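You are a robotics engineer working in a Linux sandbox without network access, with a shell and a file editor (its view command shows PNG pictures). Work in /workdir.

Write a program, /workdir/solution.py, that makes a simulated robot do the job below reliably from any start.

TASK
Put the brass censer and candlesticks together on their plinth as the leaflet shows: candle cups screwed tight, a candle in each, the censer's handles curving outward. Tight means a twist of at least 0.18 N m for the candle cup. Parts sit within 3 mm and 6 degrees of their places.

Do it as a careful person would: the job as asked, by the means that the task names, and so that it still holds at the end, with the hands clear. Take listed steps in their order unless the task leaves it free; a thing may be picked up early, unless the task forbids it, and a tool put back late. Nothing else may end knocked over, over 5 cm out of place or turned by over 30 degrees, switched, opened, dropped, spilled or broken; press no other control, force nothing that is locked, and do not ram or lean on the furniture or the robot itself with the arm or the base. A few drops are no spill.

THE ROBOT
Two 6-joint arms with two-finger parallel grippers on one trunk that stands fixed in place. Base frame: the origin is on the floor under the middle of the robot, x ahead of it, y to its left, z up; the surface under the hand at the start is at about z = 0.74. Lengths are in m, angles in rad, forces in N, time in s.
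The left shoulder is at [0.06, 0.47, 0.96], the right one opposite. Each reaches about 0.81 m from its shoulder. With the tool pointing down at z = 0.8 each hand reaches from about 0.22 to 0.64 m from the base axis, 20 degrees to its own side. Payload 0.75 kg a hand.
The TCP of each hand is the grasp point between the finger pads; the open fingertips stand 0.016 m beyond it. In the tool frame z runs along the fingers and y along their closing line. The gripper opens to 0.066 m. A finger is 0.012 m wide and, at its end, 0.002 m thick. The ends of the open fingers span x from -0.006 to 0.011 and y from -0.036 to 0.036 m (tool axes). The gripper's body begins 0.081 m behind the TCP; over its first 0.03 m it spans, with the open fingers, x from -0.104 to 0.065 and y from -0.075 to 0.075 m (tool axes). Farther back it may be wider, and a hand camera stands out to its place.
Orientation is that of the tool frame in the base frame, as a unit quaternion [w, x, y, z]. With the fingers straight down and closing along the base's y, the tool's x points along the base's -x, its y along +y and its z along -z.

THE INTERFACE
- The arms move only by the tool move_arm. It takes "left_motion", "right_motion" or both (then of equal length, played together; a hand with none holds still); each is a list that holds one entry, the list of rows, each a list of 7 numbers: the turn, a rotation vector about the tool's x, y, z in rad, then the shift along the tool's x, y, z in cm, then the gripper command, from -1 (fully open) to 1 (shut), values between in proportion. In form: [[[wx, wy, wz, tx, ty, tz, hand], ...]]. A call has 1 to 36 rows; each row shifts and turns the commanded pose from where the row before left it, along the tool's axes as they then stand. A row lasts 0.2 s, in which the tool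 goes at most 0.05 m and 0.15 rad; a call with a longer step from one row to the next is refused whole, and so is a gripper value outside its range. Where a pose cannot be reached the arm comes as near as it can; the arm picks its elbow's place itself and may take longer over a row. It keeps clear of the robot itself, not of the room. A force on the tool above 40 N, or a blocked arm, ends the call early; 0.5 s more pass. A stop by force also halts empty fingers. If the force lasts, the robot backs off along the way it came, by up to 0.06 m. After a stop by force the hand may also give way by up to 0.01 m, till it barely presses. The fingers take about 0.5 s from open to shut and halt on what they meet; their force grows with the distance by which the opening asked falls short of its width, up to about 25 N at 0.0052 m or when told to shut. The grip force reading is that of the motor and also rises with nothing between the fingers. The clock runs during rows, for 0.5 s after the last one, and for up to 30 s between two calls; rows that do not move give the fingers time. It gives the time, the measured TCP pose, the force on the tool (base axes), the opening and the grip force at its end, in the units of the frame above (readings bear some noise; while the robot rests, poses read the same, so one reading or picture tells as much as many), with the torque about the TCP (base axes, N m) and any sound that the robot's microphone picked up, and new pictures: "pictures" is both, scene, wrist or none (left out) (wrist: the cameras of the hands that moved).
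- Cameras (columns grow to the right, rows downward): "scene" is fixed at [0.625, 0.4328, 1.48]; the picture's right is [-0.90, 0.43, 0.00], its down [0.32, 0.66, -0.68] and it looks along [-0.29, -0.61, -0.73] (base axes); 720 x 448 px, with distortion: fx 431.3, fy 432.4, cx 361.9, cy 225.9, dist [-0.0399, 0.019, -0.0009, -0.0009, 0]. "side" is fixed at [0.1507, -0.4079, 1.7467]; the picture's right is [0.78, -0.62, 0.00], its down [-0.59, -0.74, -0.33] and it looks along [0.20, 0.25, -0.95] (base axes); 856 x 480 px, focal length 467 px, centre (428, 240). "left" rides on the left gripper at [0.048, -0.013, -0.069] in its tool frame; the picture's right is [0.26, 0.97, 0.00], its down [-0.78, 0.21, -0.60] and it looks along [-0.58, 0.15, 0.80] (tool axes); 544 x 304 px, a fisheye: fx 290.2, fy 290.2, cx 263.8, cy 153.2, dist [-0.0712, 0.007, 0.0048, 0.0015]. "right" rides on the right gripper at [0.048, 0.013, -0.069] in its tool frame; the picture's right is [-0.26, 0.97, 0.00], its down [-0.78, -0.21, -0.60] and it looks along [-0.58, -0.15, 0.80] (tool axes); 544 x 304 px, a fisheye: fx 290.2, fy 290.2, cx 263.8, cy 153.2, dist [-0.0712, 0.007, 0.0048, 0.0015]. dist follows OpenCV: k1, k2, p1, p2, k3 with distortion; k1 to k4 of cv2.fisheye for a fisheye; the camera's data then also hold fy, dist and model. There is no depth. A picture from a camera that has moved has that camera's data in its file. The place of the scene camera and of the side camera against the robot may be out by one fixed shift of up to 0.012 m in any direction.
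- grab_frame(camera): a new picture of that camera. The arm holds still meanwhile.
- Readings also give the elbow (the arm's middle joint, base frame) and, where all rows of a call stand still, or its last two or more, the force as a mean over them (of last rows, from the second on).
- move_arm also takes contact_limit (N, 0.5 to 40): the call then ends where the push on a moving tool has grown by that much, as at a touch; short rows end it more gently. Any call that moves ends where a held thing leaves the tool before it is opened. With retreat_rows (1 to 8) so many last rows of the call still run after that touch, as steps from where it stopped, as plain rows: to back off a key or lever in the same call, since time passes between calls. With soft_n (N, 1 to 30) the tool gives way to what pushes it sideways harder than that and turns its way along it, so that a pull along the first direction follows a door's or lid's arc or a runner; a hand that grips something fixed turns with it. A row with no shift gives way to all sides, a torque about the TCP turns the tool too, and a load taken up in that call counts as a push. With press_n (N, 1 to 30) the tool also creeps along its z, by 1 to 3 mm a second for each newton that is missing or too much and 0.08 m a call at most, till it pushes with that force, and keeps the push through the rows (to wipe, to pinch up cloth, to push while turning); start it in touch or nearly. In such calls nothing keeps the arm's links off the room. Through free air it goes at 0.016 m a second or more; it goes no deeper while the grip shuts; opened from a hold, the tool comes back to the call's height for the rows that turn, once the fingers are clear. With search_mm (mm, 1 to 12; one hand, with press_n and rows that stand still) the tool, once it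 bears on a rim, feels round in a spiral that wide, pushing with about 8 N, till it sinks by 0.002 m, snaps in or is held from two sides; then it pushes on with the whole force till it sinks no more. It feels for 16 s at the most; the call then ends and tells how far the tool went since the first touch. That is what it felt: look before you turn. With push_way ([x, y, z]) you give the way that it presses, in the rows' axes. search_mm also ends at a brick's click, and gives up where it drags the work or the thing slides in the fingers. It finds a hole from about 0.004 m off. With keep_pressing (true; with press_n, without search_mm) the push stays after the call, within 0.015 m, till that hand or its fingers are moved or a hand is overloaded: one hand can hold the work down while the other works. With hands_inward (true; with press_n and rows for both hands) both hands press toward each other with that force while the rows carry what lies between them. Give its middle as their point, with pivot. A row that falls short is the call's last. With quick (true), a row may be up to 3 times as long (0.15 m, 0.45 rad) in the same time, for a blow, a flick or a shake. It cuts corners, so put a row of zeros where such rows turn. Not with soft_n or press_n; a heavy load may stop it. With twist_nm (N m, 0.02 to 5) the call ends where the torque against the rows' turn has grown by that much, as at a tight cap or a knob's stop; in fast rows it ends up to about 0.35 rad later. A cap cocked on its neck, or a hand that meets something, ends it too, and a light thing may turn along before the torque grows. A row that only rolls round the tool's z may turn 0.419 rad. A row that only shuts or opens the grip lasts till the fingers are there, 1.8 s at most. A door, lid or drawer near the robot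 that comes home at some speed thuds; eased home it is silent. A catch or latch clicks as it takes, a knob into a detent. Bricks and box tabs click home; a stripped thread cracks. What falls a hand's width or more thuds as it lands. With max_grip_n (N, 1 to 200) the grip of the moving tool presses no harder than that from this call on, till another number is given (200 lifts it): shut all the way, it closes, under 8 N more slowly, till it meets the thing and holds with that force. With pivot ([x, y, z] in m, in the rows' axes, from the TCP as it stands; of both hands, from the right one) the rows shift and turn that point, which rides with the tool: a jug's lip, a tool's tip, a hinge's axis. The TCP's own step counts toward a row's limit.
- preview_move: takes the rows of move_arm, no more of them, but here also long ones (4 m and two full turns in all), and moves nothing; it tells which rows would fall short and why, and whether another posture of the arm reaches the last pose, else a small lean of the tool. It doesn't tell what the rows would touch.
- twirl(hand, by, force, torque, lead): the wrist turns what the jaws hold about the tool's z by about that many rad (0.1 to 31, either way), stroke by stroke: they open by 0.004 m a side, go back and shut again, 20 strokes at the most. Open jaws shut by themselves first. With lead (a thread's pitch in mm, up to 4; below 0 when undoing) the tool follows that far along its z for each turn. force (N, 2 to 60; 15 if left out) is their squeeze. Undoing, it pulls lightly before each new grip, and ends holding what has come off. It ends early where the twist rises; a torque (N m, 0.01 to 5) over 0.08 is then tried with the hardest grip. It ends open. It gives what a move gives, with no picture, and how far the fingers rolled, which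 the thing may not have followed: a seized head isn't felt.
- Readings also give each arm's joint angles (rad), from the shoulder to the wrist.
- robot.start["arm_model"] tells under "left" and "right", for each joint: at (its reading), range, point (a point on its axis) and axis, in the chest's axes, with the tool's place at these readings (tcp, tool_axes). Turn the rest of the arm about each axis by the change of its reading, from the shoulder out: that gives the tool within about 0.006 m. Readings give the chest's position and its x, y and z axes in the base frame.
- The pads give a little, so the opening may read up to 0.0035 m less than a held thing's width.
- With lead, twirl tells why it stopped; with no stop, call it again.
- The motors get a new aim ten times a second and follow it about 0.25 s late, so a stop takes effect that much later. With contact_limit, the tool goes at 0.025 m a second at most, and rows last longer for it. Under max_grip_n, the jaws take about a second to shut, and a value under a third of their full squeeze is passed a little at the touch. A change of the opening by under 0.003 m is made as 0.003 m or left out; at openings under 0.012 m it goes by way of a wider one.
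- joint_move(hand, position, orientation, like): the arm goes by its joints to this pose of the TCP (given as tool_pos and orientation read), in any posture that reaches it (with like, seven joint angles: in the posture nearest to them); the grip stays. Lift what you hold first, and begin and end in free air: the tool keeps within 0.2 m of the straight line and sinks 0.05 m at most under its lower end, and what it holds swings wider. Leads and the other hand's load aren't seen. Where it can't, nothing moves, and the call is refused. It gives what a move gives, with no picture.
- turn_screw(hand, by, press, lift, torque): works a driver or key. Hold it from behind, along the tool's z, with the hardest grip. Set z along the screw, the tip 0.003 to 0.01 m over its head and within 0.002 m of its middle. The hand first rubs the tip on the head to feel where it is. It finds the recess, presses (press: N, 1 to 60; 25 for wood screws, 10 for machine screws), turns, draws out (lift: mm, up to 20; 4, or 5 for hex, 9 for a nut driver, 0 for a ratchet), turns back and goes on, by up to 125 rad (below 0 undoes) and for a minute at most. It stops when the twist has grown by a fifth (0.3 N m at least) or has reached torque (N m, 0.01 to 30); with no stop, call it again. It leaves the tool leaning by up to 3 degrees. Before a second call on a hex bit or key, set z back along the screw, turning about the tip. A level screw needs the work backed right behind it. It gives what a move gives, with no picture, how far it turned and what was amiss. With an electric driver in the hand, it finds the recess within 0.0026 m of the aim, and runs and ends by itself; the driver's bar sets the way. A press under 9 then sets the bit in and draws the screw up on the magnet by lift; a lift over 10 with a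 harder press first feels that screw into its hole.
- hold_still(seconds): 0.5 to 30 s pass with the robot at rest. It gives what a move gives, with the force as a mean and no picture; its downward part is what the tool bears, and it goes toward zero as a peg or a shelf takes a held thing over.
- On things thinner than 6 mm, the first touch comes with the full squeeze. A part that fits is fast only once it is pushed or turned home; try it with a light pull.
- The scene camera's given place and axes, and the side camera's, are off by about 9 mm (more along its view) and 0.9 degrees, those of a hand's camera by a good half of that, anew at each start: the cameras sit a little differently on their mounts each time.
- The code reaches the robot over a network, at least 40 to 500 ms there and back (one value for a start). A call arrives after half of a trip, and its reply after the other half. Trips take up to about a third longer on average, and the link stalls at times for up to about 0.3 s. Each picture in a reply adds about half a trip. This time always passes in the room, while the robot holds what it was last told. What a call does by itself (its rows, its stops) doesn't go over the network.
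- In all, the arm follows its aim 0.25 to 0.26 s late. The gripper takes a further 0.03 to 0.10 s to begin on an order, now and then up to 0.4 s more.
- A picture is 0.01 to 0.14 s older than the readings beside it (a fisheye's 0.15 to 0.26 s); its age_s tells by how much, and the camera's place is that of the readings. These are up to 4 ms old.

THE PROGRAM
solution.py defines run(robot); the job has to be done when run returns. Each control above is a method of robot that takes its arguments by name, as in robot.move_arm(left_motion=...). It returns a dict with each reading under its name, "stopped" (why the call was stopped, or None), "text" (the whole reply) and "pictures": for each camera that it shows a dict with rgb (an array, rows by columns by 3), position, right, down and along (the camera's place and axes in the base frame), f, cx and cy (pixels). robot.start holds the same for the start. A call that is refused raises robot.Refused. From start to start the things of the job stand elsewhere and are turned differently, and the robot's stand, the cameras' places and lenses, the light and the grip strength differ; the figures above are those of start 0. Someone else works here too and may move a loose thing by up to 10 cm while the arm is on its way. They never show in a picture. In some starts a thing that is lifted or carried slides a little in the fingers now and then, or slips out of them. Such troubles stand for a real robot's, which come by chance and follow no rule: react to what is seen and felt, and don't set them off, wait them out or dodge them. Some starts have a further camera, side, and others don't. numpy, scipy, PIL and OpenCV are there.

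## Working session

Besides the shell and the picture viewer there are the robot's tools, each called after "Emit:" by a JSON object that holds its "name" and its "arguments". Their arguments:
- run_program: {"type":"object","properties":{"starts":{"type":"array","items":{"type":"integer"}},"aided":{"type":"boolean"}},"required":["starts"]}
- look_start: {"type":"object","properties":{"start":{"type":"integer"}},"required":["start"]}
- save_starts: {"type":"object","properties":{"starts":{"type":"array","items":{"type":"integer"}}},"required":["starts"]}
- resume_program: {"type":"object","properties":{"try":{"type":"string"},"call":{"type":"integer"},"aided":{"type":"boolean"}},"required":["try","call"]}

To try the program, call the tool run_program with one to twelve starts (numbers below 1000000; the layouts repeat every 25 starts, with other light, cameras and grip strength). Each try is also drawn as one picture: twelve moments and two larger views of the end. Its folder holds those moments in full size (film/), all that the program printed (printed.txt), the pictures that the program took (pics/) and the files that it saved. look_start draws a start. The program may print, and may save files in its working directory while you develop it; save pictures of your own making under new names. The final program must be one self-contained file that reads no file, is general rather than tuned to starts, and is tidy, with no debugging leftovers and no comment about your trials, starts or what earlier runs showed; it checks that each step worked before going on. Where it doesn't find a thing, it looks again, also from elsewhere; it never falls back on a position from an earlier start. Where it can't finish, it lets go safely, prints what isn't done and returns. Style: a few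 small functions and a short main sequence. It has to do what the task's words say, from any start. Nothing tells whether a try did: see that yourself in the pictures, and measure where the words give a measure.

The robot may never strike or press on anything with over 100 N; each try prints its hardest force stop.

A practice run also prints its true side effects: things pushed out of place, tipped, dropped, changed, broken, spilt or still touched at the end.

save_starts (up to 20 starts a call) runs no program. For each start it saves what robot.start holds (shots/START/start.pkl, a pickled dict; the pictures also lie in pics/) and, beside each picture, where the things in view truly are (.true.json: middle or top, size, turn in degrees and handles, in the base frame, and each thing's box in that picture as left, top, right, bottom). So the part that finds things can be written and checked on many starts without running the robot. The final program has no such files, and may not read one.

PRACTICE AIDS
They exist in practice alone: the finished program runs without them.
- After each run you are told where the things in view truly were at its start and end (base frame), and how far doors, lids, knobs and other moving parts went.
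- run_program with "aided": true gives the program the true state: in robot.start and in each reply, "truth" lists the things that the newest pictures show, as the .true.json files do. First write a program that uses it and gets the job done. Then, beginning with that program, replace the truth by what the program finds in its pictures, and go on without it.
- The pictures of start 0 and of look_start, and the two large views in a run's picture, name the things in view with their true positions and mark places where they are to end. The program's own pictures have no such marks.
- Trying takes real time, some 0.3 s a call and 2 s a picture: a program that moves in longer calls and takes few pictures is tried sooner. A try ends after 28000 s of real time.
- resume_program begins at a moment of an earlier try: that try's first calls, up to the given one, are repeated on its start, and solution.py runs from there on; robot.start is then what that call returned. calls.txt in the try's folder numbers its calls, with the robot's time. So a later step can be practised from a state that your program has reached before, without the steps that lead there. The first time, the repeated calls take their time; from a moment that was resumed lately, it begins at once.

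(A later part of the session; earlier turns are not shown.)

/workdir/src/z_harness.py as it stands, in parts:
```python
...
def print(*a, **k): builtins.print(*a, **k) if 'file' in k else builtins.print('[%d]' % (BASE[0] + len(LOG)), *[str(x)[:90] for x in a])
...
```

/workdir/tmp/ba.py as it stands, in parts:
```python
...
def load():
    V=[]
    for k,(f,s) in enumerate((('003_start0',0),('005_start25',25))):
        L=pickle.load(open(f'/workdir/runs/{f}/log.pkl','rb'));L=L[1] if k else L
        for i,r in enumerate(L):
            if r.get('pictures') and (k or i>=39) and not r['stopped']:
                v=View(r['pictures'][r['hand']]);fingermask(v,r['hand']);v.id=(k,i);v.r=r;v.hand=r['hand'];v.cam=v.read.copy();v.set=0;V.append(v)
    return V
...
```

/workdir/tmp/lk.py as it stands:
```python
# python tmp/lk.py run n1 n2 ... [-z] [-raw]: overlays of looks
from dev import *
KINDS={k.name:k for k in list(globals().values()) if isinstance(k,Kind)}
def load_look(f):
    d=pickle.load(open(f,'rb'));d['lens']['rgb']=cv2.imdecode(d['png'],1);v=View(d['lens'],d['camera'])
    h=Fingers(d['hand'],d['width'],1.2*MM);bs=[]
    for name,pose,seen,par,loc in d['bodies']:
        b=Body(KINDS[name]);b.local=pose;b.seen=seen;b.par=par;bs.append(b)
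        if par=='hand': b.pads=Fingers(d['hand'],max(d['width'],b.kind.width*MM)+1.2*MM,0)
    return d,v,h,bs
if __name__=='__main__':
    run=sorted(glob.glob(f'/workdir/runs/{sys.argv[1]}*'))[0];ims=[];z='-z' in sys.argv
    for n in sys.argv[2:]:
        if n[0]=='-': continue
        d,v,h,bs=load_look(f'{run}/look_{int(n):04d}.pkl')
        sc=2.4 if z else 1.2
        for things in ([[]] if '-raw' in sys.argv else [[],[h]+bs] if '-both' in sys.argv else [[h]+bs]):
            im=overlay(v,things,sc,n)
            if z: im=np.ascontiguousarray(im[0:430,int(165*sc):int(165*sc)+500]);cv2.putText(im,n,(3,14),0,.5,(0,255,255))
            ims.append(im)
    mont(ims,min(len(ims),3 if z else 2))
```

```bash
cd /workdir; cat src/k_handle.py src/l_screw.py
```

```text
# ---------------------------------------------------------------- picking and placing

def fingertip(kind):
    """The point of the hand that is to meet a part's pinch; for a cup it lies on the wrist's axis."""
    return PAD * [not kind.thread, 1, 1]


def tilt(hand):
    """How far the fingers point away from straight down."""
    return np.pi - lean(hand)


def grasps(kind, pose):
    """The hand's poses in a part's frame by which it can be taken where it lies, each with its drawback."""
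    floor = apply(pose, kind.shape.dots)[:, 2].min() + MM
    tips = np.array([(x * MM, side * opening_for(kind) / 2, 16 * MM) for x in (-1, 9) for side in (-1, 1)])
    pitches = np.array([7, 14, 21, 30, 40, 48, 55, 62, 70, 80, 90, 100, 110])
    for turn, x, z, drawback in kind.flats or [(turn, *kind.grip, 0) for turn in range(0, 360, 15)]:
        for pitch in [0, *pitches, *-pitches[0 if kind.flats else 5:]]:
            grasp = downward(np.array([x, 0, z]) * MM, turn * DEG, pitch * DEG) @ frame(-fingertip(kind))
            hand = pose @ grasp
            if tilt(hand) < 46 * DEG and abs(hand[2, 1]) < 0.55:
                short = floor - apply(hand, tips)[:, 2].min()
                askew = abs(hand[2, 1]) * (12 if kind.flats else 5)
                yield grasp @ frame(-UP * np.clip(short, 0, 5 * MM)), drawback + askew + max(short / MM - 5, 0)


def opening_for(kind):
    return min(WIDEST, (kind.width + 16) * MM)


def strain(arm, room, pose, kind):
    """How badly a hand pose suits for taking or leaving a part; under 1 is good, over 10 will not do."""
    joints, miss = arm.solve(pose)
    if miss > 1 * MM:
        return 20 + miss / MM
    miss = arm.solve(raised(pose, (kind.entry + 15) * MM), joints)[1]
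    clearance = min(room.clearance(raised(pose, lift), hand_boxes(opening_for(kind))) for lift in (0, 0.02))
    freedom = abs(np.linalg.det(unit(arm.hand_at(joints)[1][:3, [0, 1, 4]].T)))
    return (3 * miss / MM + 12 * np.exp(-clearance / (3 * MM)) + 4 * max(0, 0.7 - joints[2])
            + 6 * max(0, 0.6 - freedom) + 0.03 * joints[5] ** 2 + 0.1 * abs(joints[3]))


class Planner:
    """Chooses how an arm is to take a part and in which of several poses it is to leave it."""

    def __init__(self, arm, part):
        self.arm, self.kind, self.room, self.rated = arm, part.kind, Room(arm.world, part), {}

    def rate(self, hand, across=np.zeros(3)):
        key = tuple(np.round(hand[:3].ravel(), 3))
        if key not in self.rated:
            self.rated[key] = strain(self.arm, self.room, hand, self.kind)
        return self.rated[key] + (hand[:3, 0] @ across) ** 2

    def plan(self, pose, goals, across=np.zeros(3)):
        """The cost, the grasp and the goal that serve best. At the goal the camera should look square to across."""
        options, best = [], (np.inf, None, None)
        for grasp, drawback in grasps(self.kind, pose):
            tilts, camera_low = np.array([tilt(pose @ grasp), tilt(goals[0] @ grasp)]), (goals[0] @ grasp)[2, 0] < -0.55
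            awkward = 3 * (tilts.sum() - abs(lean(pose) - lean(goals[0]))) + 0.4 * (tilts > 4 * DEG).sum()
            options.append((drawback + awkward + 7 * camera_low, grasp))
        for least, grasp in sorted(options, key=lambda option: option[0]):
            if least < best[0] and (first := least + self.rate(pose @ grasp)) < best[0]:
                best = min([best] + [(first + self.rate(goal @ grasp, across), grasp, goal) for goal in goals],
                           key=lambda option: option[0])
        return best


def gripped(part, hand, grasp):
    """A part's pose once the closing fingers have centred and squared it."""
    local, held = inverse(hand) @ part.pose, apply(grasp, PAD)
    axes = local[:3, :3]
    normal = axes @ grasp[:3, 1] if part.kind.flats else unit(np.eye(3)[1] - axes[1, 2] * axes[:, 2])
    axes = turn_onto(normal, np.eye(3)[1]) @ axes
    return hand @ frame(apply(local, held) * [1, 0, 1] - axes @ held, axes)


def resting(part, place):
    """The pose in which a part, set down as it is turned now, would lie still with its middle over a place."""
    dots, axes = part.kind.shape.dots, part.pose[:3, :3]
    faces = ConvexHull(dots - dots.mean(0)).equations
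    for _ in range(4):
        axes = turn_onto(axes @ faces[np.argmax(faces[:, :3] @ axes[2] / faces[:, 3]), :3], -UP) @ axes
    axes = axes if lean(part.pose) > 15 * DEG else frame(turn=UP * heading(axes))[:3, :3]
    offset = axes @ part.kind.shape.middle
    return frame(place - [*offset[:2], (dots @ axes[2]).min()], axes)


def line_up(arm, tip, spot, tolerance):
    """Turns the waist and the wrist till the shoulder alone would bring a point of the hand onto the spot."""
    push = np.zeros(6)
    for _ in range(7):
        joints, point = arm.joints, apply(arm.pose, tip)
        moves = (lever(point - arm.place) @ arm.hand_at(joints)[1]) * [1, 1, 0, 0, 1, 0]
        step = np.linalg.lstsq(moves, spot - point)[0] * [1, 0, 1, 1, 1, 1]
        misses = abs(step) * length(moves.T)
        dbg('  line', (step * length(moves.T))[[0, 4]] * 1000)
        if length(misses) < tolerance:
            break
        push = np.where(misses > tolerance / 2, step + push * (push * step > 0), 0)
        arm.follow([joints + push], free=False)
        push = np.where(abs(arm.joints - joints) < 0.001, np.clip(push, -0.004, 0.004), 0)


def headroom(part):
    """How far a part stands above its pinch."""
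    return part.dots[:, 2].max() - apply(part.pose, part.kind.pinch)[2]


def approach(arm, part, grasp):
    """Brings the open fingers down round a part, looking at it on the way."""
    above, arm.opening = headroom(part) + 0.012, opening_for(part.kind)
    travel(arm, arm.solve(raised(part.pose @ grasp, above + 0.04), stiff=0.1)[0])
    for first, height in ((True, above + 0.012), (False, above / 2), (False, 0.001)):
        arm.look(part)
        if part.misses > 1 or first and not arm.world.in_sight(part):
            arm.world.forget(part)
            raise Trouble(f'the {part.kind.name} is not where it was')
        arm.glide(raised(part.pose @ grasp, height), 0.3)


def seize(arm, part, tip):
    """Brings the point tip between the open fingers onto a part's pinch, and shuts them."""
    kind = part.kind
    for _ in range(3):
        arm.look()
        line_up(arm, tip, apply(part.pose, kind.pinch), 0.8 * MM)
        off = apply(part.pose, kind.pinch) - apply(arm.pose, tip)
        dbg('pick off', -off * 1000)
        if length(off * [1, 1, 0.6]) < 2.5 * MM:
            break
        arm.glide(frame(off) @ arm.pose, 0.3)
    arm.relax()
    arm.set_opening(0)
    dbg('closed', round(arm.width / MM, 1), arm.reply[arm.side + '_finger_force'])
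    if not arm.holds(kind):
        arm.world.forget(part)
        raise Trouble(f'the {kind.name} is not between the fingers')


def pick(arm, part, grasp):
    """Takes a part and lifts it clear."""
    approach(arm, part, grasp)
    seize(arm, part, apply(inverse(grasp), part.kind.pinch))
    part.origin = part.parent, part.local
    arm.world.put(part, arm, gripped(part, arm.pose, grasp), spread_of((0.7, 0.5, 0.4), (0.5, 0.5, 1)))
    arm.world.loosen(part, arm.play(spread_of(1, 3)) * np.sin(lean(part.pose)) ** 2)
    before = part.local  # dbg
    arm.look()
    arm.glide(raised(arm.pose, 0.035), 0.3)
    arm.look()
    dbg('in hand', part.seen, gap(part.local, before) * U, round(arm.width / MM, 1))


def lower(arm, target, entry):
    """Lets the part in the hand down till it bears on something lightly; tells how high above its target."""
    part, stalls, axis = arm.load, 0, None
    while (height := part.place[2] - target[2, 3]) > -0.006 and stalls < 2:
        depth = 0.004 + 0.0015 * stalls
        if height > entry - 0.003 or height < 0.004:
            arm.dip(depth)
        else:
            axis = frame(part.place, target[:3, :3]) if axis is None else axis
            arm.glide(raised(axis, part.place[2] - depth - axis[2, 3]) @ inverse(part.local), 0.2, free=False)
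        stalls = stalls + 1 if height - (part.place[2] - target[2, 3]) < 0.001 else 0
        dbg('  down', gap(part.pose, target) * U, ((arm.aim - arm.joints - arm.lag(arm.joints, arm.slack)) * 1000).round())
    arm.relax()
    arm.world.loosen(part, arm.play(spread_of((0.2, 0.1, 0.2), (0.1, 0.5, 0.2))))
    return height


def insert(arm, parent, seat):
    """Brings the part in the hand onto its seat, a pose on the parent, trying again a little aside where it catches."""
    part = arm.load
    entry = part.kind.entry * MM if parent else 0.005

    def target(height=0.0):
        return raised(parent.pose @ seat if parent else seat, height)

    def hand(height):
        return target(height) @ inverse(part.local)

    back = frame(unit(hand(0)[:3, 0] * [1, 1, 0]) * -0.015)
    travel(arm, arm.solve(back @ hand(entry + 0.04), stiff=0.1)[0])
    for height in (0.022, 0.012):
        arm.look(parent)
        if parent and not any(body.seen for body in arm.world.bodies if body.root is parent.root):
            raise Trouble(f'the {parent.kind.name} is not where it was')
        arm.glide(hand(entry + height), 0.3)
    for attempt in range(14):
        aside = frame(turn=UP * 2.4 * attempt)[:3, 0] * 0.5 * MM * np.sqrt(max(0, attempt - 1))
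        arm.look()
        arm.glide(frame(aside) @ hand(entry + 0.005), 0.3)
        if parent:
            arm.look()
            line_up(arm, part.local[:3, 3], target(entry)[:3, 3] + aside, 0.5 * MM)
        height = lower(arm, target(), entry if parent else -np.inf)
        arm.look()
        dbg('lowered', part.kind.name, attempt, gap(part.pose, target()) * U)
        if not parent or height < 0.003:
            return
        arm.glide(hand(entry + 0.012), 0.3, free=False)
        arm.world.loosen(parent, spread_of((0.2, 0.2, 0), (0, 0, 0.1)))
    raise Trouble(f'the {part.kind.name} does not go in')


def release(arm, part, parent):
    """Lets go of a part, draws the hand off and looks whether the part has stayed."""
    world = arm.world
    world.put(part, parent, part.pose, spread_of(0.7, 1))
    arm.set_opening(opening_for(part.kind))
    arm.look()
    away = -arm.pose[:3, 2] if tilt(arm.pose) > 42 * DEG else UP
    for step in (away * (headroom(part) + 0.035), unit(arm.pose[:3, 0] * [1, 1, 0]) * -0.02 + UP * 0.015):
        arm.glide(frame(step) @ arm.pose, 0.4)
        arm.look()
        if part.seen:
            return
    if part.seen is False:
        world.forget(part)
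        raise Trouble(f'the {part.kind.name} has not stayed where it was put')


def set_down(arm, parent, pose):
    """Leaves the part in the hand in its rack or on the table."""
    part = arm.load
    insert(arm, parent, pose)
    release(arm, part, parent)
    arm.world.put(part, parent, levelled(part.kind, part.pose), spread_of(0.7, (0.2, 0.2, 1)))


# ---------------------------------------------------------------- screwing

TIGHT = 0.18    # N m


def arc(arm, cup, way):
    """The joint path on which the hand goes on round a cup's axis, clockwise (1) or back (-1), as far as is free."""
    room, boxes, path = Room(arm.world, cup), hand_boxes(opening_for(CUP)), [arm.joints]
    for angle in way * np.arange(0.1, 2.95, 0.1):
        if lean(arm.pose) > np.pi - 4 * DEG:
            pose = arm.hand_at(arm.joints + np.eye(6)[5] * angle)[0]
        else:
            pose = frame(cup.place, -UP * angle) @ frame(-cup.place) @ arm.pose
        joints, miss = arm.solve(pose, path[-1])
        if miss > 0.3 * MM or room.clearance(pose, boxes) < 2 * MM:
            break
        path.append(joints)
    return path[1:] if len(path) > 2 else []


def regrip(arm, cup, shift=0.0):
    """Opens the fingers, goes back round the cup and takes it anew, shifted this far toward the pads' middle."""
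    arm.set_opening(opening_for(CUP))
    arm.relax()
    arm.world.loosen(cup, spread_of((0.2, 0.2, 1), 0.2))
    while path := arc(arm, cup, -1):
        arm.follow(path)
    seize(arm, cup, fingertip(CUP) + [shift, 0, 0])
    arm.dip(0.004)


def run_down(arm, cup):
    """Turns a cup on as far as the hand can go; tells by how many turns, and whether it has caught."""
    turns, caught = 0, False
    while not caught and (path := arc(arm, cup, 1)):
        before = heading(arm.pose)
        caught = not arm.follow(path, free=False, twist_nm=0.12)
        turns += (before - heading(arm.pose) + 0.1) % (2 * np.pi) / (2 * np.pi)
        dbg('stroke %d%% turns' % (100 * turns), caught, round(arm.twist * 100), round(arm.width / MM, 1), arm.joints, cup.local[:3, 3] * 1000)
    return turns, caught


def tighten(arm, cup, foot):
    """Screws down the cup between the fingers, stroke by stroke, till a slow turn meets the twist of a tight one."""
    arm.world.put(cup, foot, cup.pose, spread_of(0.5, 0.5))
    arm.dip(0.004)
    turns, tries = 0, 0
    while turns < 9 and tries < 8:
        stroke, caught = run_down(arm, cup)
        turns += max(stroke, 0.1)
        regrip(arm, cup, 2 * MM * caught)
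        if caught:
            twist, tries = TIGHT + max(0.04 - 0.01 * tries, 0.005), tries + 1
            before = arm.joints  # dbg
            tight = not arm.follow(arc(arm, cup, 1)[:4] or [arm.joints], 0.2, free=False, twist_nm=twist)
            dbg('firm', tight, round(twist * 100), round(arm.twist * 100), round((arm.joints - before)[5] * 1000), round(arm.width / MM, 1))
            if tight:
                return
            regrip(arm, cup)
    raise Trouble('the candle cup does not get tight')


def screw_on(arm, cup, foot):
    """Takes hold of a cup that sits on its rod, unless it is in the hand, screws it tight and lets go."""
    if arm.load is None:
        grasp = Planner(arm, cup).plan(cup.pose, [cup.pose])[1]
        approach(arm, cup, grasp)
        seize(arm, cup, fingertip(CUP))
    tighten(arm, cup, foot)
    release(arm, cup, foot)
```

```bash
cd /workdir; cat src/m_job.py src/z_harness.py tmp/drop.py tmp/sticks.py tmp/ed.py tmp/d.sh
```

```text
# ---------------------------------------------------------------- the job

def lies_at(part, goals):
    """Whether a part is at one of these poses, or screwed down from there."""
    off = min((gap(part.pose, goal) for goal in goals), key=lambda off: length(off[3:]))
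    off[2] -= np.clip(off[2], -part.kind.thread * MM, 0)
    return length(off[:3]) < 4 * MM and length(off[3:]) < 12 * DEG


class Job:
    def __init__(self, robot):
        self.world = World()
        self.left, self.right = self.arms = [Arm(robot, self.world, side) for side in ('left', 'right')]
        self.fitted, self.bare = [], None

    def take_turn(self, side):
        """Parks the other arm and gives the one of this side."""
        park(self.left if side == 'right' else self.right)
        return getattr(self, side)

    def free_hands(self):
        """Puts back what a hand still holds, and opens fingers that are shut."""
        for arm in self.arms:
            if arm.load:
                set_down(arm, *arm.load.origin)
            elif arm.opening == 0:
                arm.set_opening(min(WIDEST, max(arm.width + 0.016, 0.04)))

    def survey_ground(self, ground, kinds):
        if missing(self.world, kinds):
            search(self.take_turn(ground.side), ground, kinds)
        for rack in [body for body in self.world.bodies if body.kind in RACKED and body.kind in kinds]:
            inspect_rack(self.take_turn(ground.side), rack)

    def survey(self):
        """Finds the plinth, all parts, and room to pass a part from hand to hand."""
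        for arm in self.arms:
            if not arm.tuned:
                tune(arm)
        for plinth in self.world.of_kind(PLINTH):
            self.world.forget(plinth)
        for ground in GROUNDS:
            self.survey_ground(ground, ground.kinds)
        if self.bare is None:
            self.world.pegs = [part.place + UP * height for part in self.world.bodies if part.kind in PEGGED
                               for height in (0.005, 0.015, 0.025)]
            self.bare = bare_places(self.take_turn('left'))
        if missing(self.world, [PLINTH]):
            raise Trouble('cannot find the plinth')

    def free_seats(self, kind):
        """The bearers, and the poses on them, that still lack a part of this kind."""
        seat = frame(np.array([kind.seat[0], 0, kind.seat[1]]) * MM)
        seats = [(bearer, frame(turn=UP * turn) @ seat) for bearer in self.world.of_kind(PLINTH) + self.fitted
                 if bearer.kind is kind.bearer for turn in ((0, np.pi) if kind.seat[0] else (0,))]
        return [(bearer, seat) for bearer, seat in seats
                if all(length(part.place - apply(bearer.pose, seat[:3, 3])) > 0.02
                       for part in self.fitted if part.kind is kind)]

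    def find(self, kind, bearer, seat):
        """Looks for a missing part: on its seat, in its rack, round where it was last, then everywhere."""
        world, last = self.world, self.world.lost.get(kind)
        if last is not None and length((last - apply(bearer.pose, seat[:3, 3]))[:2]) < 0.03:
            recognise(self.right, self.view_of(last, 0), kind, bearer, seat)
        racks = [rack for rack in RACKED if RACKED[rack] is kind]
        grounds = sorted(GROUNDS, key=lambda ground: not {kind, *racks} & set(ground.kinds))
        for rack in [body for body in world.bodies if body.kind in racks and body.misses]:
            world.forget(rack)
        if missing(world, racks):
            self.survey_ground(grounds[0], racks)
        for ground in ([] if last is None else [ground_round(last)]) + grounds:
            if missing(world, [kind]):
                hunt(self.take_turn(ground.side), ground, kind)
        if missing(world, [kind]):
            raise Trouble(f'cannot find the {kind.name}')

    def view_of(self, place, turn, slant=0.45):
        """The right hand looks at a place over the plinth from close by."""
        arm = self.take_turn('right')
        look_at(arm, *place[:2], bearing_of(arm, place) + turn, 0.11, place[2], slant)
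        return arm.look()

    def spots(self, part, giver):
        """A few bare places, away from other things, that this hand and the right one reach well; the best first."""
        room = KDTree(Room(self.world, part).dots[:, :2]).query(self.bare[:, :2])[0]
        stretch = np.maximum(*[length(self.bare - arm.shoulder) for arm in (giver, self.right)]).clip(0.48)
        spots = []
        for index in np.argsort(stretch + 3 * np.maximum(0.06 - room, 0) + (room < 0.04)):
            if not spots or room[index] > 0.04 and length(self.bare[index] - spots).min() > 0.04:
                spots.append(self.bare[index])
        return spots[:4]

    def routes(self, planner, pose, bearer, seat):
        """The right hand's best way to take a part from this pose: its cost, the grasp, the bearer and the goal.

        A handle that lies may go by way of its rack.
        """
        world, kind = self.world, planner.kind
        across = bearer.pose[:3, 0] * (bearer.kind is PLINTH)
        routes = [(*planner.plan(pose, turned(bearer.pose @ seat, kind.period), across), bearer)]
        if kind is HANDLE and lean(pose) > 45 * DEG:
            routes = [route for route in routes if route[1] is not None and abs(route[1][1, 1]) > 0.5]
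            routes += [(*planner.plan(pose, turned(hole, np.pi)), rack) for rack, hole in free_holes(world, kind)]
        return min(routes, key=lambda route: route[0] + 2 * (route[3] is not bearer), default=(np.inf,) * 4)

    def bring_near(self, arm, part, bearer, seat):
        """An arm sets a part down on a bare place; one that lies, turned so that the right hand can raise it."""
        giver, taker, spots = Planner(arm, part), Planner(self.right, part), self.spots(part, arm)
        rest = resting(part, np.zeros(3))
        if lean(rest) < 45 * DEG:
            cost, grasp, goal = giver.plan(part.pose, turned(frame(spots[0]) @ rest, 0))
        else:
            ways = [giver.plan(part.pose, [frame(spot, UP * turn * DEG) @ rest])
                    for spot in spots for turn in range(0, 360, 30)]
            cost, grasp, goal = min(ways, key=lambda way: way[0] + (
                self.routes(taker, way[2], bearer, seat)[0] if way[0] < 25 else 1000))
        dbg('near', arm.side, part.kind.name, 'cost %.1f' % cost, cost < 25 and (round(tilt(part.pose @ grasp) / DEG), round(tilt(goal @ grasp) / DEG), goal[:3, 3].round(3)))
        if cost < 25:
            pick(self.take_turn(arm.side), part, grasp)
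            set_down(arm, None, goal)

    def carry(self, part, bearer, seat):
        """The right hand brings a part to its seat, or a stage nearer to it; the left passes it over if need be."""
        arm, spot = self.right, self.spots(part, self.left)[0]
        cost, grasp, goal, parent = self.routes(Planner(arm, part), part.pose, bearer, seat)
        far = length(part.place - arm.shoulder) > length(spot - arm.shoulder) + 0.03 and part.place[1] > -0.15
        if far and (cost > 3 or tilt(part.pose @ grasp) > 0.1) or cost > 7 and lean(part.pose) > 45 * DEG:
            self.bring_near(self.left if far else arm, part, bearer, seat)
            cost, grasp, goal, parent = self.routes(Planner(arm, part), part.pose, bearer, seat)
        if cost > 20:
            raise Trouble(f'cannot reach the {part.kind.name} or its place')
        dbg('plan', part.kind.name, 'cost %.1f' % cost, round(tilt(part.pose @ grasp) / DEG), round(tilt(goal @ grasp) / DEG), parent.kind.name)
        goal = inverse(parent.pose) @ goal
        pick(self.take_turn('right'), part, grasp)
        insert(arm, parent, goal)
        if not part.kind.thread or tilt(arm.pose) > 25 * DEG:
            release(arm, part, parent)

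    def fit_one(self, kind, bearer, seat):
        """Brings a loose part of the kind to its seat."""
        world, arm = self.world, self.right
        if missing(world, [kind]):
            self.find(kind, bearer, seat)
        for body in world.bodies:
            if body.parent is None:
                world.loosen(body, spread_of((1, 1, 0), (0, 0, 0.4)))
        goals = turned(bearer.pose @ seat, kind.period)
        part = min((part for part in world.of_kind(kind) if part not in self.fitted),
                   key=lambda part: (not lies_at(part, goals), length(part.place - arm.shoulder)))
        if not lies_at(part, goals):
            self.carry(part, bearer, seat)
        if part.parent not in (arm, bearer) and not lies_at(part, goals):
            self.carry(part, bearer, seat)
        if kind.thread:
            screw_on(self.take_turn('right') if arm.load is None else arm, part, bearer)
        dbg('left', kind.name, part.seen, gap(part.pose, bearer.pose @ seat)[:3] * 1000, round(lean(part.pose) / DEG, 1))
        if not lies_at(part, turned(bearer.pose @ seat, kind.period)):
            raise Trouble(f'the {kind.name} does not sit in its place')
        place = [*part.place[:2], apply(bearer.pose, seat[:3, 3])[2] - kind.thread * MM]
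        world.put(part, bearer, frame(place, UP * heading(part.pose)), spread_of(0.7, (0.2, 0.2, 1)))
        self.fitted.append(part)
        if kind in (PEDESTAL, BOWL, LID, FOOT) and part.origin and lean(part.origin[1]) < 5 * DEG:
            self.bare = np.vstack([self.bare, part.origin[1][:3, 3]])

    def check(self):
        """Looks whether the topmost parts are still in place, as they can be only if all is sound below."""
        for part in [part for part in self.fitted if part.kind in (HANDLE, FINIAL, CANDLE)]:
            if not any(self.view_of(part.place, turn * DEG, 0.9) and part.seen for turn in (0, 50, -50)):
                self.fitted.remove(part)
                self.world.forget(part)
                raise Trouble(f'the {part.kind.name} is no longer in its place')

    def work(self):
        """Does what is still to be done."""
        self.free_hands()
        if not self.fitted:
            self.survey()
        for kind in ORDER:
            while seats := self.free_seats(kind):
                save_state(kind.name, self)  # dbg
                self.fit_one(kind, *seats[0])
        self.check()

    def leave(self):
        """Lets go of all and takes the hands away."""
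        for arm in self.arms:
            if arm.load:
                set_down(arm, None, resting(arm.load, self.spots(arm.load, arm)[0]))
        self.free_hands()
        for arm in self.arms:
            park(arm)


def succeeds(step, robot):
    try:
        step()
    except (Trouble, robot.Refused) as trouble:
        print(trouble)
        dbg('TROUBLE', trouble)
        return False
    return True


def run(robot):
    job, failures = Job(robot), []
    while not (done := succeeds(job.work, robot)) and failures.count(len(job.fitted)) < 3:
        failures.append(len(job.fitted))
    any(succeeds(job.leave, robot) for _ in range(3))
    if not done:
        lacking = [kind.name for kind in ORDER if sum(part.kind is kind for part in job.fitted) < 1 + (kind in PAIRS)]
        print('Not done:', ', '.join(lacking) or 'the last check')
import pickle, time, os, io, traceback
np.set_printoptions(suppress=True, linewidth=220, precision=2)
U = np.array([1e3, 1e3, 1e3, 57.3, 57.3, 57.3])
LOG, LOOKS, BASE = [], [0], [0]
def dbg(*a):
    with open('dbg.txt', 'a') as f: print('[%d]' % (BASE[0] + len(LOG)), *a, file=f)
def short(b): return b.kind.name.split()[-1][:4]
import builtins
def print(*a, **k): builtins.print(*a, **k) if 'file' in k else builtins.print('[%d]' % (BASE[0] + len(LOG)), *[str(x)[:90] for x in a])
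class Spy:
    def __init__(s, robot): s.robot, s.start, s.Refused = robot, robot.start, robot.Refused
    def __getattr__(s, name):
        def call(**kw):
            r = getattr(s.robot, name)(**kw)
            LOG.append((name, kw, {k: v for k, v in r.items() if k != 'pictures'}))
            if r.get('stopped'): dbg('STOP', name, r['stopped'])
            if r.get('heard'): dbg('SOUND', r['heard'])
            return r
        return call
_study = World.study
def study(self, arm, view):
    before = arm.camera; n = BASE[0] + len(LOG)
    _study(self, arm, view)
    held = arm.load
    dbg('look', arm.side[0], (gap(arm.camera, before) * U).round(1), ' '.join('%s%s%d/%d' % (short(b), '+' if b.seen else '!', b.found.met * 100, b.found.border * 100) for b in self.bodies if b.seen is False or b.seen and (b.parent is not None or length(b.place - arm.place) < .09)))
    ids = {b: i for i, b in enumerate(self.bodies)}
    pickle.dump(dict(n=n, side=arm.side, png=cv2.imencode('.png', view.lens['rgb'])[1], lens={k: v for k, v in view.lens.items() if k != 'rgb'}, camera=arm.camera, before=before, hand=arm.pose, width=arm.width,
        joints=arm.joints, slack=arm.slack, aim=arm.aim, errors=arm.errors, read=arm.read,
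        bodies=[(b.kind.name, b.pose, b.seen, 'hand' if b.parent is arm else ids.get(b.parent), b.local) for b in self.bodies]), open('look_%04d.pkl' % n, 'wb'))
World.study = study
def _names(): return {id(v): k for k, v in globals().items() if isinstance(v, (Kind, type))}
def save_state(tag, state):
    names = _names(); names[id(state.left.robot)] = 'robot'
    class P(pickle.Pickler):
        def persistent_id(s, o): return names.get(id(o))
    for a in state.arms: a.reply = {k: v for k, v in a.reply.items() if k != 'pictures'}
    P(open('state_%04d.pkl' % (BASE[0] + len(LOG)), 'wb')).dump(state); dbg('state saved', tag)
def load_state(data, robot):
    class Q(pickle.Unpickler):
        def persistent_load(s, k): return robot if k == 'robot' else globals()[k]
    return Q(io.BytesIO(data)).load()
def run(robot):
    t = time.time()
    try: main(Spy(robot))
    except Exception: dbg(traceback.format_exc()); builtins.print(traceback.format_exc()[-400:])
    pickle.dump(({k: v for k, v in robot.start.items()}, LOG), open('log.pkl', 'wb')); print('real %.0f s, cpu %.0f s, calls %d' % (time.time() - t, time.process_time(), len(LOG)))
RESUME = None
def resumed(robot):
    if RESUME is None: return Job(robot)
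    BASE[0] = RESUME[1]
    return load_state(open('/workdir/runs/%s/state_%04d.pkl' % RESUME, 'rb').read(), robot)

Arm.twist = property(lambda self: -self.read[:3, 2] @ self.reply[self.side + '_moment'])
# practice only: lets parts fall on purpose
_pick, DROPPED = pick, []
DROPS = {HANDLE: 2, FINIAL: 1, STEM: 2, CUP: 2, CANDLE: 2}
def pick(arm, part, grasp):
    standing = lean(part.pose) < .2
    _pick(arm, part, grasp)
    tag = (part.kind, sum(p.kind is part.kind for p in JOB[0].fitted))
    if standing and tag not in DROPPED and tag[1] < DROPS.get(part.kind, 0):
        DROPPED.append(tag); rng = np.random.default_rng(len(LOG))
        arm.glide(nudged(arm.pose, np.r_[rng.normal(size=2) * .003, rng.uniform(0, .015), rng.normal(size=2) * .06, 0]), .5)
        dbg('PRACTICE DROP', part.kind.name)
        arm.set_opening(opening_for(part.kind))
JOB = []
def resumed(robot, _r=resumed):
    JOB.append(_r(robot)); return JOB[0]
ORDER = (FOOT, STEM, PAN, CUP, CANDLE)
def sub(f,a,b,n=1):
    p='/workdir/src/'+f+'.py';s=open(p).read()
    assert s.count(a)>=1,(f,a[:60]); assert n==0 or s.count(a)==n,(f,a[:60],s.count(a))
    open(p,'w').write(s.replace(a,b))
def cut(f,a,z,b):
    p='/workdir/src/'+f+'.py';s=open(p).read();i=s.index(a);j=s.index(z,i+1) if z else len(s)
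    open(p,'w').write(s[:i]+b+s[j:])
#!/bin/bash
# d.sh run(_start) from to [exclude regex]
awk -v a=${2:-0} -v b=${3:-99999} '{n=$1; gsub(/[\[\]]/,"",n); if (n+0>=a && n+0<=b || $1 !~ /^\[/) print}' /workdir/runs/$1/dbg.txt | grep -v "match\|travel h" | grep -v "${4:-XXXX}" | sed -E 's/ +/ /g; s/\[ /[/g; s/([0-9]\.[0-9])[0-9]+/\1/g' | cut -c1-130
```

```bash
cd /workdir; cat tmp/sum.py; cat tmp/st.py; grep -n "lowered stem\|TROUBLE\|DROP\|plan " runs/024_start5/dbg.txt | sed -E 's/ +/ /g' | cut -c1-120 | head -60
```

```text
import sys,re,glob
for f in sorted(glob.glob(f'/workdir/runs/{sys.argv[1]}*/dbg.txt')):
    out=[];att=''
    for l in open(f):
        n=l.split()[0] if l.split() else ''
        if m:=re.search(r'lowered (.*?) (\d+) \[',l): att=m[2]
        elif m:=re.search(r'\] left (.*?) (True|False|None)',l): out.append(m[1].split()[-1][:4]+att+('' if m[2]=='True' else '?'))
        elif 'MOVED' in l: out.append('~'+re.search(r'MOVED (.*?) \[',l)[1].split()[-1][:4]+n)
        elif 'TROUBLE' in l: out.append('!'+n)
        elif 'SOUND' in l: out.append('SOUND'+n)
    print(f.split('/')[-2],' '.join(out))
from lk import *
def case(run,ns,name,drop_last=True):
    run=sorted(glob.glob(f'/workdir/runs/{run}*'))[0];V=[]
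    for n in ns:
        d,v,h,bs=load_look(f'{run}/look_{n:04d}.pkl');v.fingers=h;V.append(v)
        if n==ns[0]: B=bs
    return V,KINDS[name],B
def show(V,kind,B,pose,label=''):
    ims=[]
    for v in V:
        P=apply(pose,kind.shape.middle);c=v.project(P[None])[0];w=290*kind.shape.size*.6/length(P-v.eye);n=250;sc=n/2/w
        M=np.array([[sc,0,n/2-sc*c[0]],[0,sc,n/2-sc*c[1]]]);im=cv2.warpAffine(bgr(v.lens,'',1,.7),M,(n,n),flags=cv2.INTER_CUBIC)
        t=Trace(v,kind,pose,[v.fingers]+B)
        for q,r in zip(t.pixels@M[:,:2].T+M[:,2],t.rim): cv2.circle(im,(int(q[0]),int(q[1])),1,(0,255,0) if r else (255,160,0),-1)
        cv2.putText(im,label,(3,14),0,.5,(0,255,255));ims.append(im)
    return ims
if __name__=='__main__':
  ims=[]
  for a in sys.argv[1:]:
    run,ns,name=a.split(':');V,kind,B=case(run,list(map(int,ns.split(','))),name)
    P=[patches(v,kind,B,((.17,.72),(-.78,.36))) for v in V];print([np.round(np.array(p)[:,:2]*1e3).tolist() if p else [] for p in P])
    t=time.time();A=attitudes(V,kind,B,P[0][0]);t1=time.time()
    R=[fit_views(V,kind,B,p) for p in A[:10]];print('t',t1-t,time.time()-t1)
    for (m,p),q in zip(R,A): print('  %.2f'%m,apply(p,kind.shape.middle)*1e3,p[:3,2],p[:3,0] if kind.period else '','low %.1f'%(apply(p,kind.shape.dots)[:,2].min()*1e3))
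    m,p=max(R,key=lambda r:r[0]);ims+=show(V,kind,B,p,'%.2f'%m)
  mont(ims,6)
80:[110] plan candlestick foot cost 0.1 0 0 plinth
153:[207] plan candlestick foot cost 0.1 0 0 plinth
209:[280] PRACTICE DROP stem
210:[281] DROP stem [465.85 17.17 776.53]
211:[281] TROUBLE the stem has left the fingers
247:[335] lowered stem 0 [1.33 0. 1.24 0.41 0.39 0.02]
250:[339] plan stem cost 1.5 37 55 candlestick foot
281:[383] lowered stem 0 [ 0.21 1.32 66.92 0.57 0.05 0.16]
293:[396] lowered stem 1 [-0.27 0.51 67.13 0.34 0.09 0.06]
306:[410] lowered stem 2 [-0.16 -0.66 66.95 0.89 -0.22 -0.17]
321:[426] lowered stem 3 [-0.73 0.53 66.94 0.67 0.53 0.12]
335:[441] lowered stem 4 [ 0.46 -0.48 67.13 0.45 -0.24 0.23]
349:[456] lowered stem 5 [ 1.51 -0.07 68.05 0.8 0.02 -0.01]
362:[471] lowered stem 6 [-0.63 0.26 76.82 -0.16 0.06 -0.08]
379:[489] lowered stem 7 [-0.82 0.18 67.57 0.27 -0.3 0. ]
396:[507] lowered stem 8 [-0.53 -0.16 67.02 0.37 0.17 -0.04]
407:[519] lowered stem 9 [-1.34 1.21 78.21 -0.06 0.14 -0.26]
421:[534] lowered stem 10 [ 0.48 -0.89 67.18 0.65 -0.07 -0.04]
438:[553] lowered stem 11 [ 0.47 1.94 67.79 0.37 -0.32 -0.1 ]
451:[568] lowered stem 12 [-1.9 0.22 78.4 0.11 0.15 -0.09]
466:[584] lowered stem 13 [ 1.37 -0.16 66.99 0.51 0.18 0.1 ]
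467:[585] TROUBLE the stem does not go in
475:[599] lowered stem 0 [-0.59 -7.63 11.51 -1.48 1.57 -0.31]
480:[605] plan stem cost 1.5 35 56 candlestick foot
506:[632] TROUBLE the stem is not between the fingers
520:[657] plan stem cost 1.5 36 56 candlestick foot
556:[705] lowered stem 0 [-1.01 0.28 66.92 0.44 -0.83 0.04]
571:[721] lowered stem 1 [-0.11 -0.54 66.91 0.62 -0.23 -0.11]
588:[740] lowered stem 2 [-0.56 -0.49 67.03 0.81 -0.23 -0.16]
601:[754] lowered stem 3 [ 0.01 -0.45 67.02 0.35 -0.05 0.12]
620:[774] lowered stem 4 [-0.7 0.17 66.96 0.86 0.1 -0.46]
639:[794] lowered stem 5 [ 1.13 0.71 37.89 0.24 0.15 -0.12]
653:[809] lowered stem 6 [-0.66 0.16 67.16 0.15 0.05 -0.14]
663:[820] lowered stem 7 [ 0.05 0.02 66.84 0.37 -0.42 -0.09]
679:[837] lowered stem 8 [ 1.49 0.87 66.72 0.14 0.29 -0.35]
695:[854] lowered stem 9 [-0.81 0.09 66.94 0.63 -0.25 -0.31]
706:[866] lowered stem 10 [ 1.59 -2.33 77.84 0.13 1.1 -0.09]
742:[903] lowered stem 11 [-0.36 0.02 1.32 0.18 0.23 -0.36]
761:[928] PRACTICE DROP stem
762:[929] DROP stem [468.9 180.13 782.26]
763:[929] TROUBLE the stem has left the fingers
806:[983] TROUBLE the stem is not between the fingers
1003:[1360] TROUBLE cannot find the stem
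1201:[1740] TROUBLE cannot find the stem
```

```bash
cd /workdir; for r in runs/020_*; do echo -n "$r: "; grep "lowered" $r/dbg.txt | awk '{k=$3; if ($3=="candlestick"||$3=="drip"||$4=="cup") k=$4; c[k]++} END {for (k in c) printf "%s=%d ", k, c[k]; print ""}'; done
```

```text
runs/020_start102: pedestal=1 bowl=1 handle=1 
runs/020_start104: pan=17 finial=1 lid=2 foot=16 pedestal=4 candle=4 cup=5 bowl=1 handle=4 stem=11 
runs/020_start105: pan=7 finial=1 lid=1 foot=5 pedestal=1 candle=5 cup=8 bowl=1 handle=2 stem=6 
runs/020_start106: pan=13 finial=1 lid=1 foot=5 pedestal=1 candle=6 cup=6 bowl=1 handle=2 stem=6 
runs/020_start107: pan=8 finial=1 lid=1 foot=3 pedestal=2 candle=4 cup=6 bowl=1 handle=2 stem=12 
runs/020_start108: pan=5 finial=1 lid=1 foot=8 pedestal=2 candle=4 cup=7 bowl=1 handle=2 stem=11 
runs/020_start109: pan=14 finial=3 lid=1 foot=3 pedestal=3 candle=5 cup=7 bowl=1 handle=2 stem=11 
runs/020_start111: pan=11 finial=1 lid=1 foot=3 pedestal=3 candle=4 cup=40 bowl=1 handle=2 stem=10 
runs/020_start112: pan=7 finial=1 lid=1 foot=4 pedestal=3 candle=4 cup=4 bowl=1 handle=3 stem=5 
runs/020_start113: pan=14 finial=1 lid=1 foot=3 pedestal=9 candle=4 cup=4 bowl=1 handle=3 stem=5 
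runs/020_start114: pan=19 finial=1 lid=1 foot=8 pedestal=1 candle=6 cup=4 bowl=1 handle=2 stem=5 
runs/020_start115: pan=23 finial=1 lid=1 foot=5 pedestal=4 candle=4 cup=7 bowl=1 handle=2 stem=6 
```

```bash
cd /workdir; grep -h "left candle cup" runs/020_*/dbg.txt | sed -E 's/ +/ /g' | cut -c1-80 | tr '\n' ';'; echo; grep -h "firm\|stroke" runs/020_start10[4-7]/dbg.txt | sed -E 's/ +/ /g' | cut -c1-42 | tr '\n' ';'; python - <<'E'
import pickle,glob
s,L=pickle.load(open('/workdir/runs/024_start5/log.pkl','rb'))
print(L[5][2].keys()); print([t for t in L[400][2].get('truth',[])][:2])
E
```

```text
[1517] plan left candle cup pitch 14 strain 2.0;[1684] left candle cup True [ 1.5 -0.13 -3.63] 0.1;[1684] plan left candle cup pitch 7 strain 1.8;[1900] left candle cup True [ 1.41 0.11 -3.71] 0.4;[994] plan left candle cup pitch 0 strain 1.3;[1185] left candle cup True [ 1.23 1.03 -3.01] 0.9;[1185] plan left candle cup pitch 0 strain 0.0;[1331] left candle cup True [ 1.73 0.34 -3.66] 0.7;[1197] plan left candle cup pitch 0 strain 0.8;[1342] left candle cup True [ 1.53 0.52 -3.06] 1.0;[1342] plan left candle cup pitch 0 strain 0.0;[1532] left candle cup True [ 2.51 0.98 -2.02] 1.6;[1139] plan left candle cup pitch 7 strain 1.4;[1350] left candle cup True [ 1.61 -0.8 -2.8 ] 0.2;[1350] plan left candle cup pitch 0 strain 0.1;[1500] left candle cup True [ 1.24 0.36 -2.61] 1.3;[1096] plan left candle cup pitch 0 strain 1.3;[1275] left candle cup None [ 1.75 0.87 -2.47] 1.6;[1275] plan left candle cup pitch 0 strain 0.1;[1483] left candle cup None [ 0.17 0.08 -2.38] 1.0;[1239] plan left candle cup pitch 0 strain 1.4;[1492] left candle cup True [ 1.05 -0.27 -3.47] 0.8;[1492] plan left candle cup pitch 0 strain 0.0;[1644] left candle cup True [ 1.28 -0.26 -3.59] 0.4;[1128] plan left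 candle cup pitch 0 strain 1.3;[1301] left candle cup True [ 0.36 -0.22 -2.52] 0.4;[1301] plan left candle cup pitch 0 strain 0.0;[1949] left candle cup None [ 2.9 0.83 -4. ] 1.3;[1068] plan left candle cup pitch 0 strain 0.7;[1216] left candle cup None [ 1.04 0.26 -3.52] 0.6;[1216] plan left candle cup pitch 0 strain 0.1;[1409] left candle cup True [ 1.44 0.63 -3.02] 0.7;[1178] plan left candle cup pitch 0 strain 0.8;[1337] left candle cup True [ 1.58 0.02 -3.07] 0.2;[1337] plan left candle cup pitch 0 strain 0.1;[1584] left candle cup None [ 0.83 -0.01 -3.74] 0.8;[1234] plan left candle cup pitch 0 strain 0.9;[1522] left candle cup True [ 0.9 0.19 -1.6 ] 0.8;[1522] plan left candle cup pitch 0 strain 0.0;[1676] left candle cup True [ 2.25 0.19 -2.65] 2.0;[1349] plan left candle cup pitch 0 strain 1.3;[1502] left candle cup True [ 0.18 0.1 -3.28] 1.2;[1502] plan left candle cup pitch 0 strain 0.0;[1694] left candle cup True [ 0.63 1.6 -3.67] 1.8;
[1619] stroke 47% turns False 6 25.5 [0.82;[1629] stroke 47% turns False 2 25.5 [0.83;[1630] stroke 95% turns False 5 25.5 [0.83;[1640] stroke 47% turns False 0 24.7 [0.82;[1641] stroke 95% turns False 7 24.5 [0.83;[1653] stroke 47% turns False 0 24.3 [ 0.8;[1654] stroke 95% turns False 10 24.3 [0.8;[1668] stroke 47% turns False -3 25.1 [ 0.;[1669] stroke 81% turns True -11 25.1 [ 0.;[1679] firm True 22 -15 102 24.3;[1777] stroke 46% turns False -2 25.3 [0.4;[1793] stroke 47% turns False 3 24.7 [0.41;[1794] stroke 95% turns False 5 24.5 [0.42;[1807] stroke 47% turns False -1 24.7 [ 0.;[1808] stroke 95% turns False 1 24.5 [0.42;[1824] stroke 47% turns False 0 24.3 [ 0.4;[1825] stroke 95% turns False 4 24.3 [0.43;[1846] stroke 47% turns False -1 24.3 [ 0.;[1865] stroke 3% turns True -14 24.5 [0.41;[1879] firm False 22 23 381 24.5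;[1887] stroke 1% turns True -10 25.3 [ 0.4;[1895] firm True 21 -4 7 25.3;[1127] stroke 47% turns False 3 25.5 [ 0.9;[1137] stroke 47% turns False 1 25.3 [ 0.9;[1138] stroke 95% turns False 4 24.9 [ 0.9;[1147] stroke 47% turns False -2 24.5 [ 0.;[1148] stroke 95% turns False 0 24.5 [ 0.9;[1158] stroke 47% turns False 1 24.5 [ 0.9;[1159] stroke 95% turns False 1 24.5 [ 0.9;[1169] stroke 47% turns False -1 24.7 [ 0.;[1170] stroke 83% turns True -22 24.5 [ 0.;[1180] firm True 22 -9 117 24.3;[1269] stroke 47% turns False 11 24.7 [ 0.;[1270] stroke 52% turns False 10 24.7 [ 0.;[1280] stroke 47% turns False 10 24.7 [ 0.;[1281] stroke 95% turns False 7 24.7 [ 0.4;[1291] stroke 47% turns False 5 24.9 [ 0.4;[1292] stroke 95% turns False 5 24.9 [ 0.4;[1301] stroke 47% turns False 5 24.7 [ 0.4;[1302] stroke 95% turns False 7 24.5 [ 0.4;[1315] stroke 47% turns False 8 25.3 [ 0.4;[1316] stroke 85% turns True -14 24.5 [ 0.;[1326] firm True 22 0 300 24.7;[1282] stroke 47% turns False 3 24.5 [ 0.8;[1294] stroke 47% turns False 6 24.8 [0.86;[1295] stroke 95% turns False 4 24.8 [0.86;[1305] stroke 47% turns False 3 25.2 [ 0.8;[1306] stroke 93% turns False 5 25.2 [ 0.8;[1316] stroke 47% turns False 12 25.5 [ 0.;[1317] stroke 95% turns False 4 25.5 [0.86;[1326] stroke 47% turns False 1 24.8 [ 0.8;[1327] stroke 86% turns True -4 24.8 [0.87;[1337] firm True 22 -3 239 24.5;[1455] stroke 47% turns False 3 25.2 [0.55;[1464] stroke 47% turns False 3 24.5 [0.56;[1465] stroke 95% turns False 4 24.5 [0.56;[1475] stroke 47% turns False 3 24.8 [0.56;[1476] stroke 95% turns False 2 24.5 [0.56;[1487] stroke 47% turns False 8 24.8 [0.56;[1488] stroke 95% turns False 8 24.8 [0.56;[1498] stroke 47% turns False 7 25.5 [0.56;[1499] stroke 88% turns True -12 24.5 [0.5;[1509] firm False 22 26 382 24.5;[1517] stroke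 1% turns True -12 25.5 [ 0.5;[1527] firm True 21 2 10 25.5;[1243] stroke 47% turns False 4 25.5 [ 0.7;[1244] stroke 52% turns False 3 25.5 [ 0.7;[1254] stroke 47% turns False 3 24.4 [ 0.7;[1255] stroke 95% turns False 5 24.4 [ 0.7;[1266] stroke 47% turns False 4 24.4 [ 0.7;[1267] stroke 95% turns False 7 24.6 [ 0.7;[1277] stroke 47% turns False 8 25.2 [ 0.7;[1278] stroke 95% turns False 9 25.2 [ 0.7;[1291] stroke 47% turns False 8 25.5 [ 0.7;[1292] stroke 83% turns True -26 24.9 [ 0.;[1306] firm False 22 28 375 24.4;[1335] stroke 1% turns True -18 25.5 [ 0.7;[1345] firm True 22 -14 370 24.4;[1436] stroke 46% turns False -2 24.6 [ 0.;[1445] stroke 47% turns False 4 25.2 [ 0.2;[1446] stroke 95% turns False -3 25.2 [ 0.;[1455] stroke 47% turns False 10 25.2 [ 0.;[1456] stroke 95% turns False 1 25.2 [ 0.2;[1466] stroke 47% turns False 9 24.6 [ 0.2;[1467] stroke 95% turns False -1 24.6 [ 0.;[1480] stroke 47% turns False 7 24.4 [ 0.2;[1481] stroke 85% turns True -22 24.4 [ 0.;[1495] firm True 22 -8 180 24.4;dict_keys(['stopped', 'text', 'clock', 'left_tool_pos', 'left_orientation', 'left_contact_force', 'left_mean force', 'left_moment', 'left_gripper_width', 'left_finger_force', 'left_joint angles', 'left_elbow', 'right_tool_pos', 'right_orientation', 'right_contact_force', 'right_mean force', 'right_moment', 'right_gripper_width', 'right_finger_force', 'right_joint angles', 'right_elbow', "left joints allow a turn about the tool's z of", 'chest position', 'chest axes', 'truth'])
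[{'name': 'rosewood plinth', 'centre': [0.404, -0.206, 0.753], 'size': [0.314, 0.112, 0.026], 'yaw': -57.0, 'tilt': 0, 'foot_top_z': [0.74, 0.766]}, {'name': 'candlestick foot', 'centre': [0.464, -0.3, 0.812], 'size': [0.05, 0.05, 0.104], 'yaw': -147.0, 'tilt': 0, 'foot_top_z': [0.76, 0.864]}]
```

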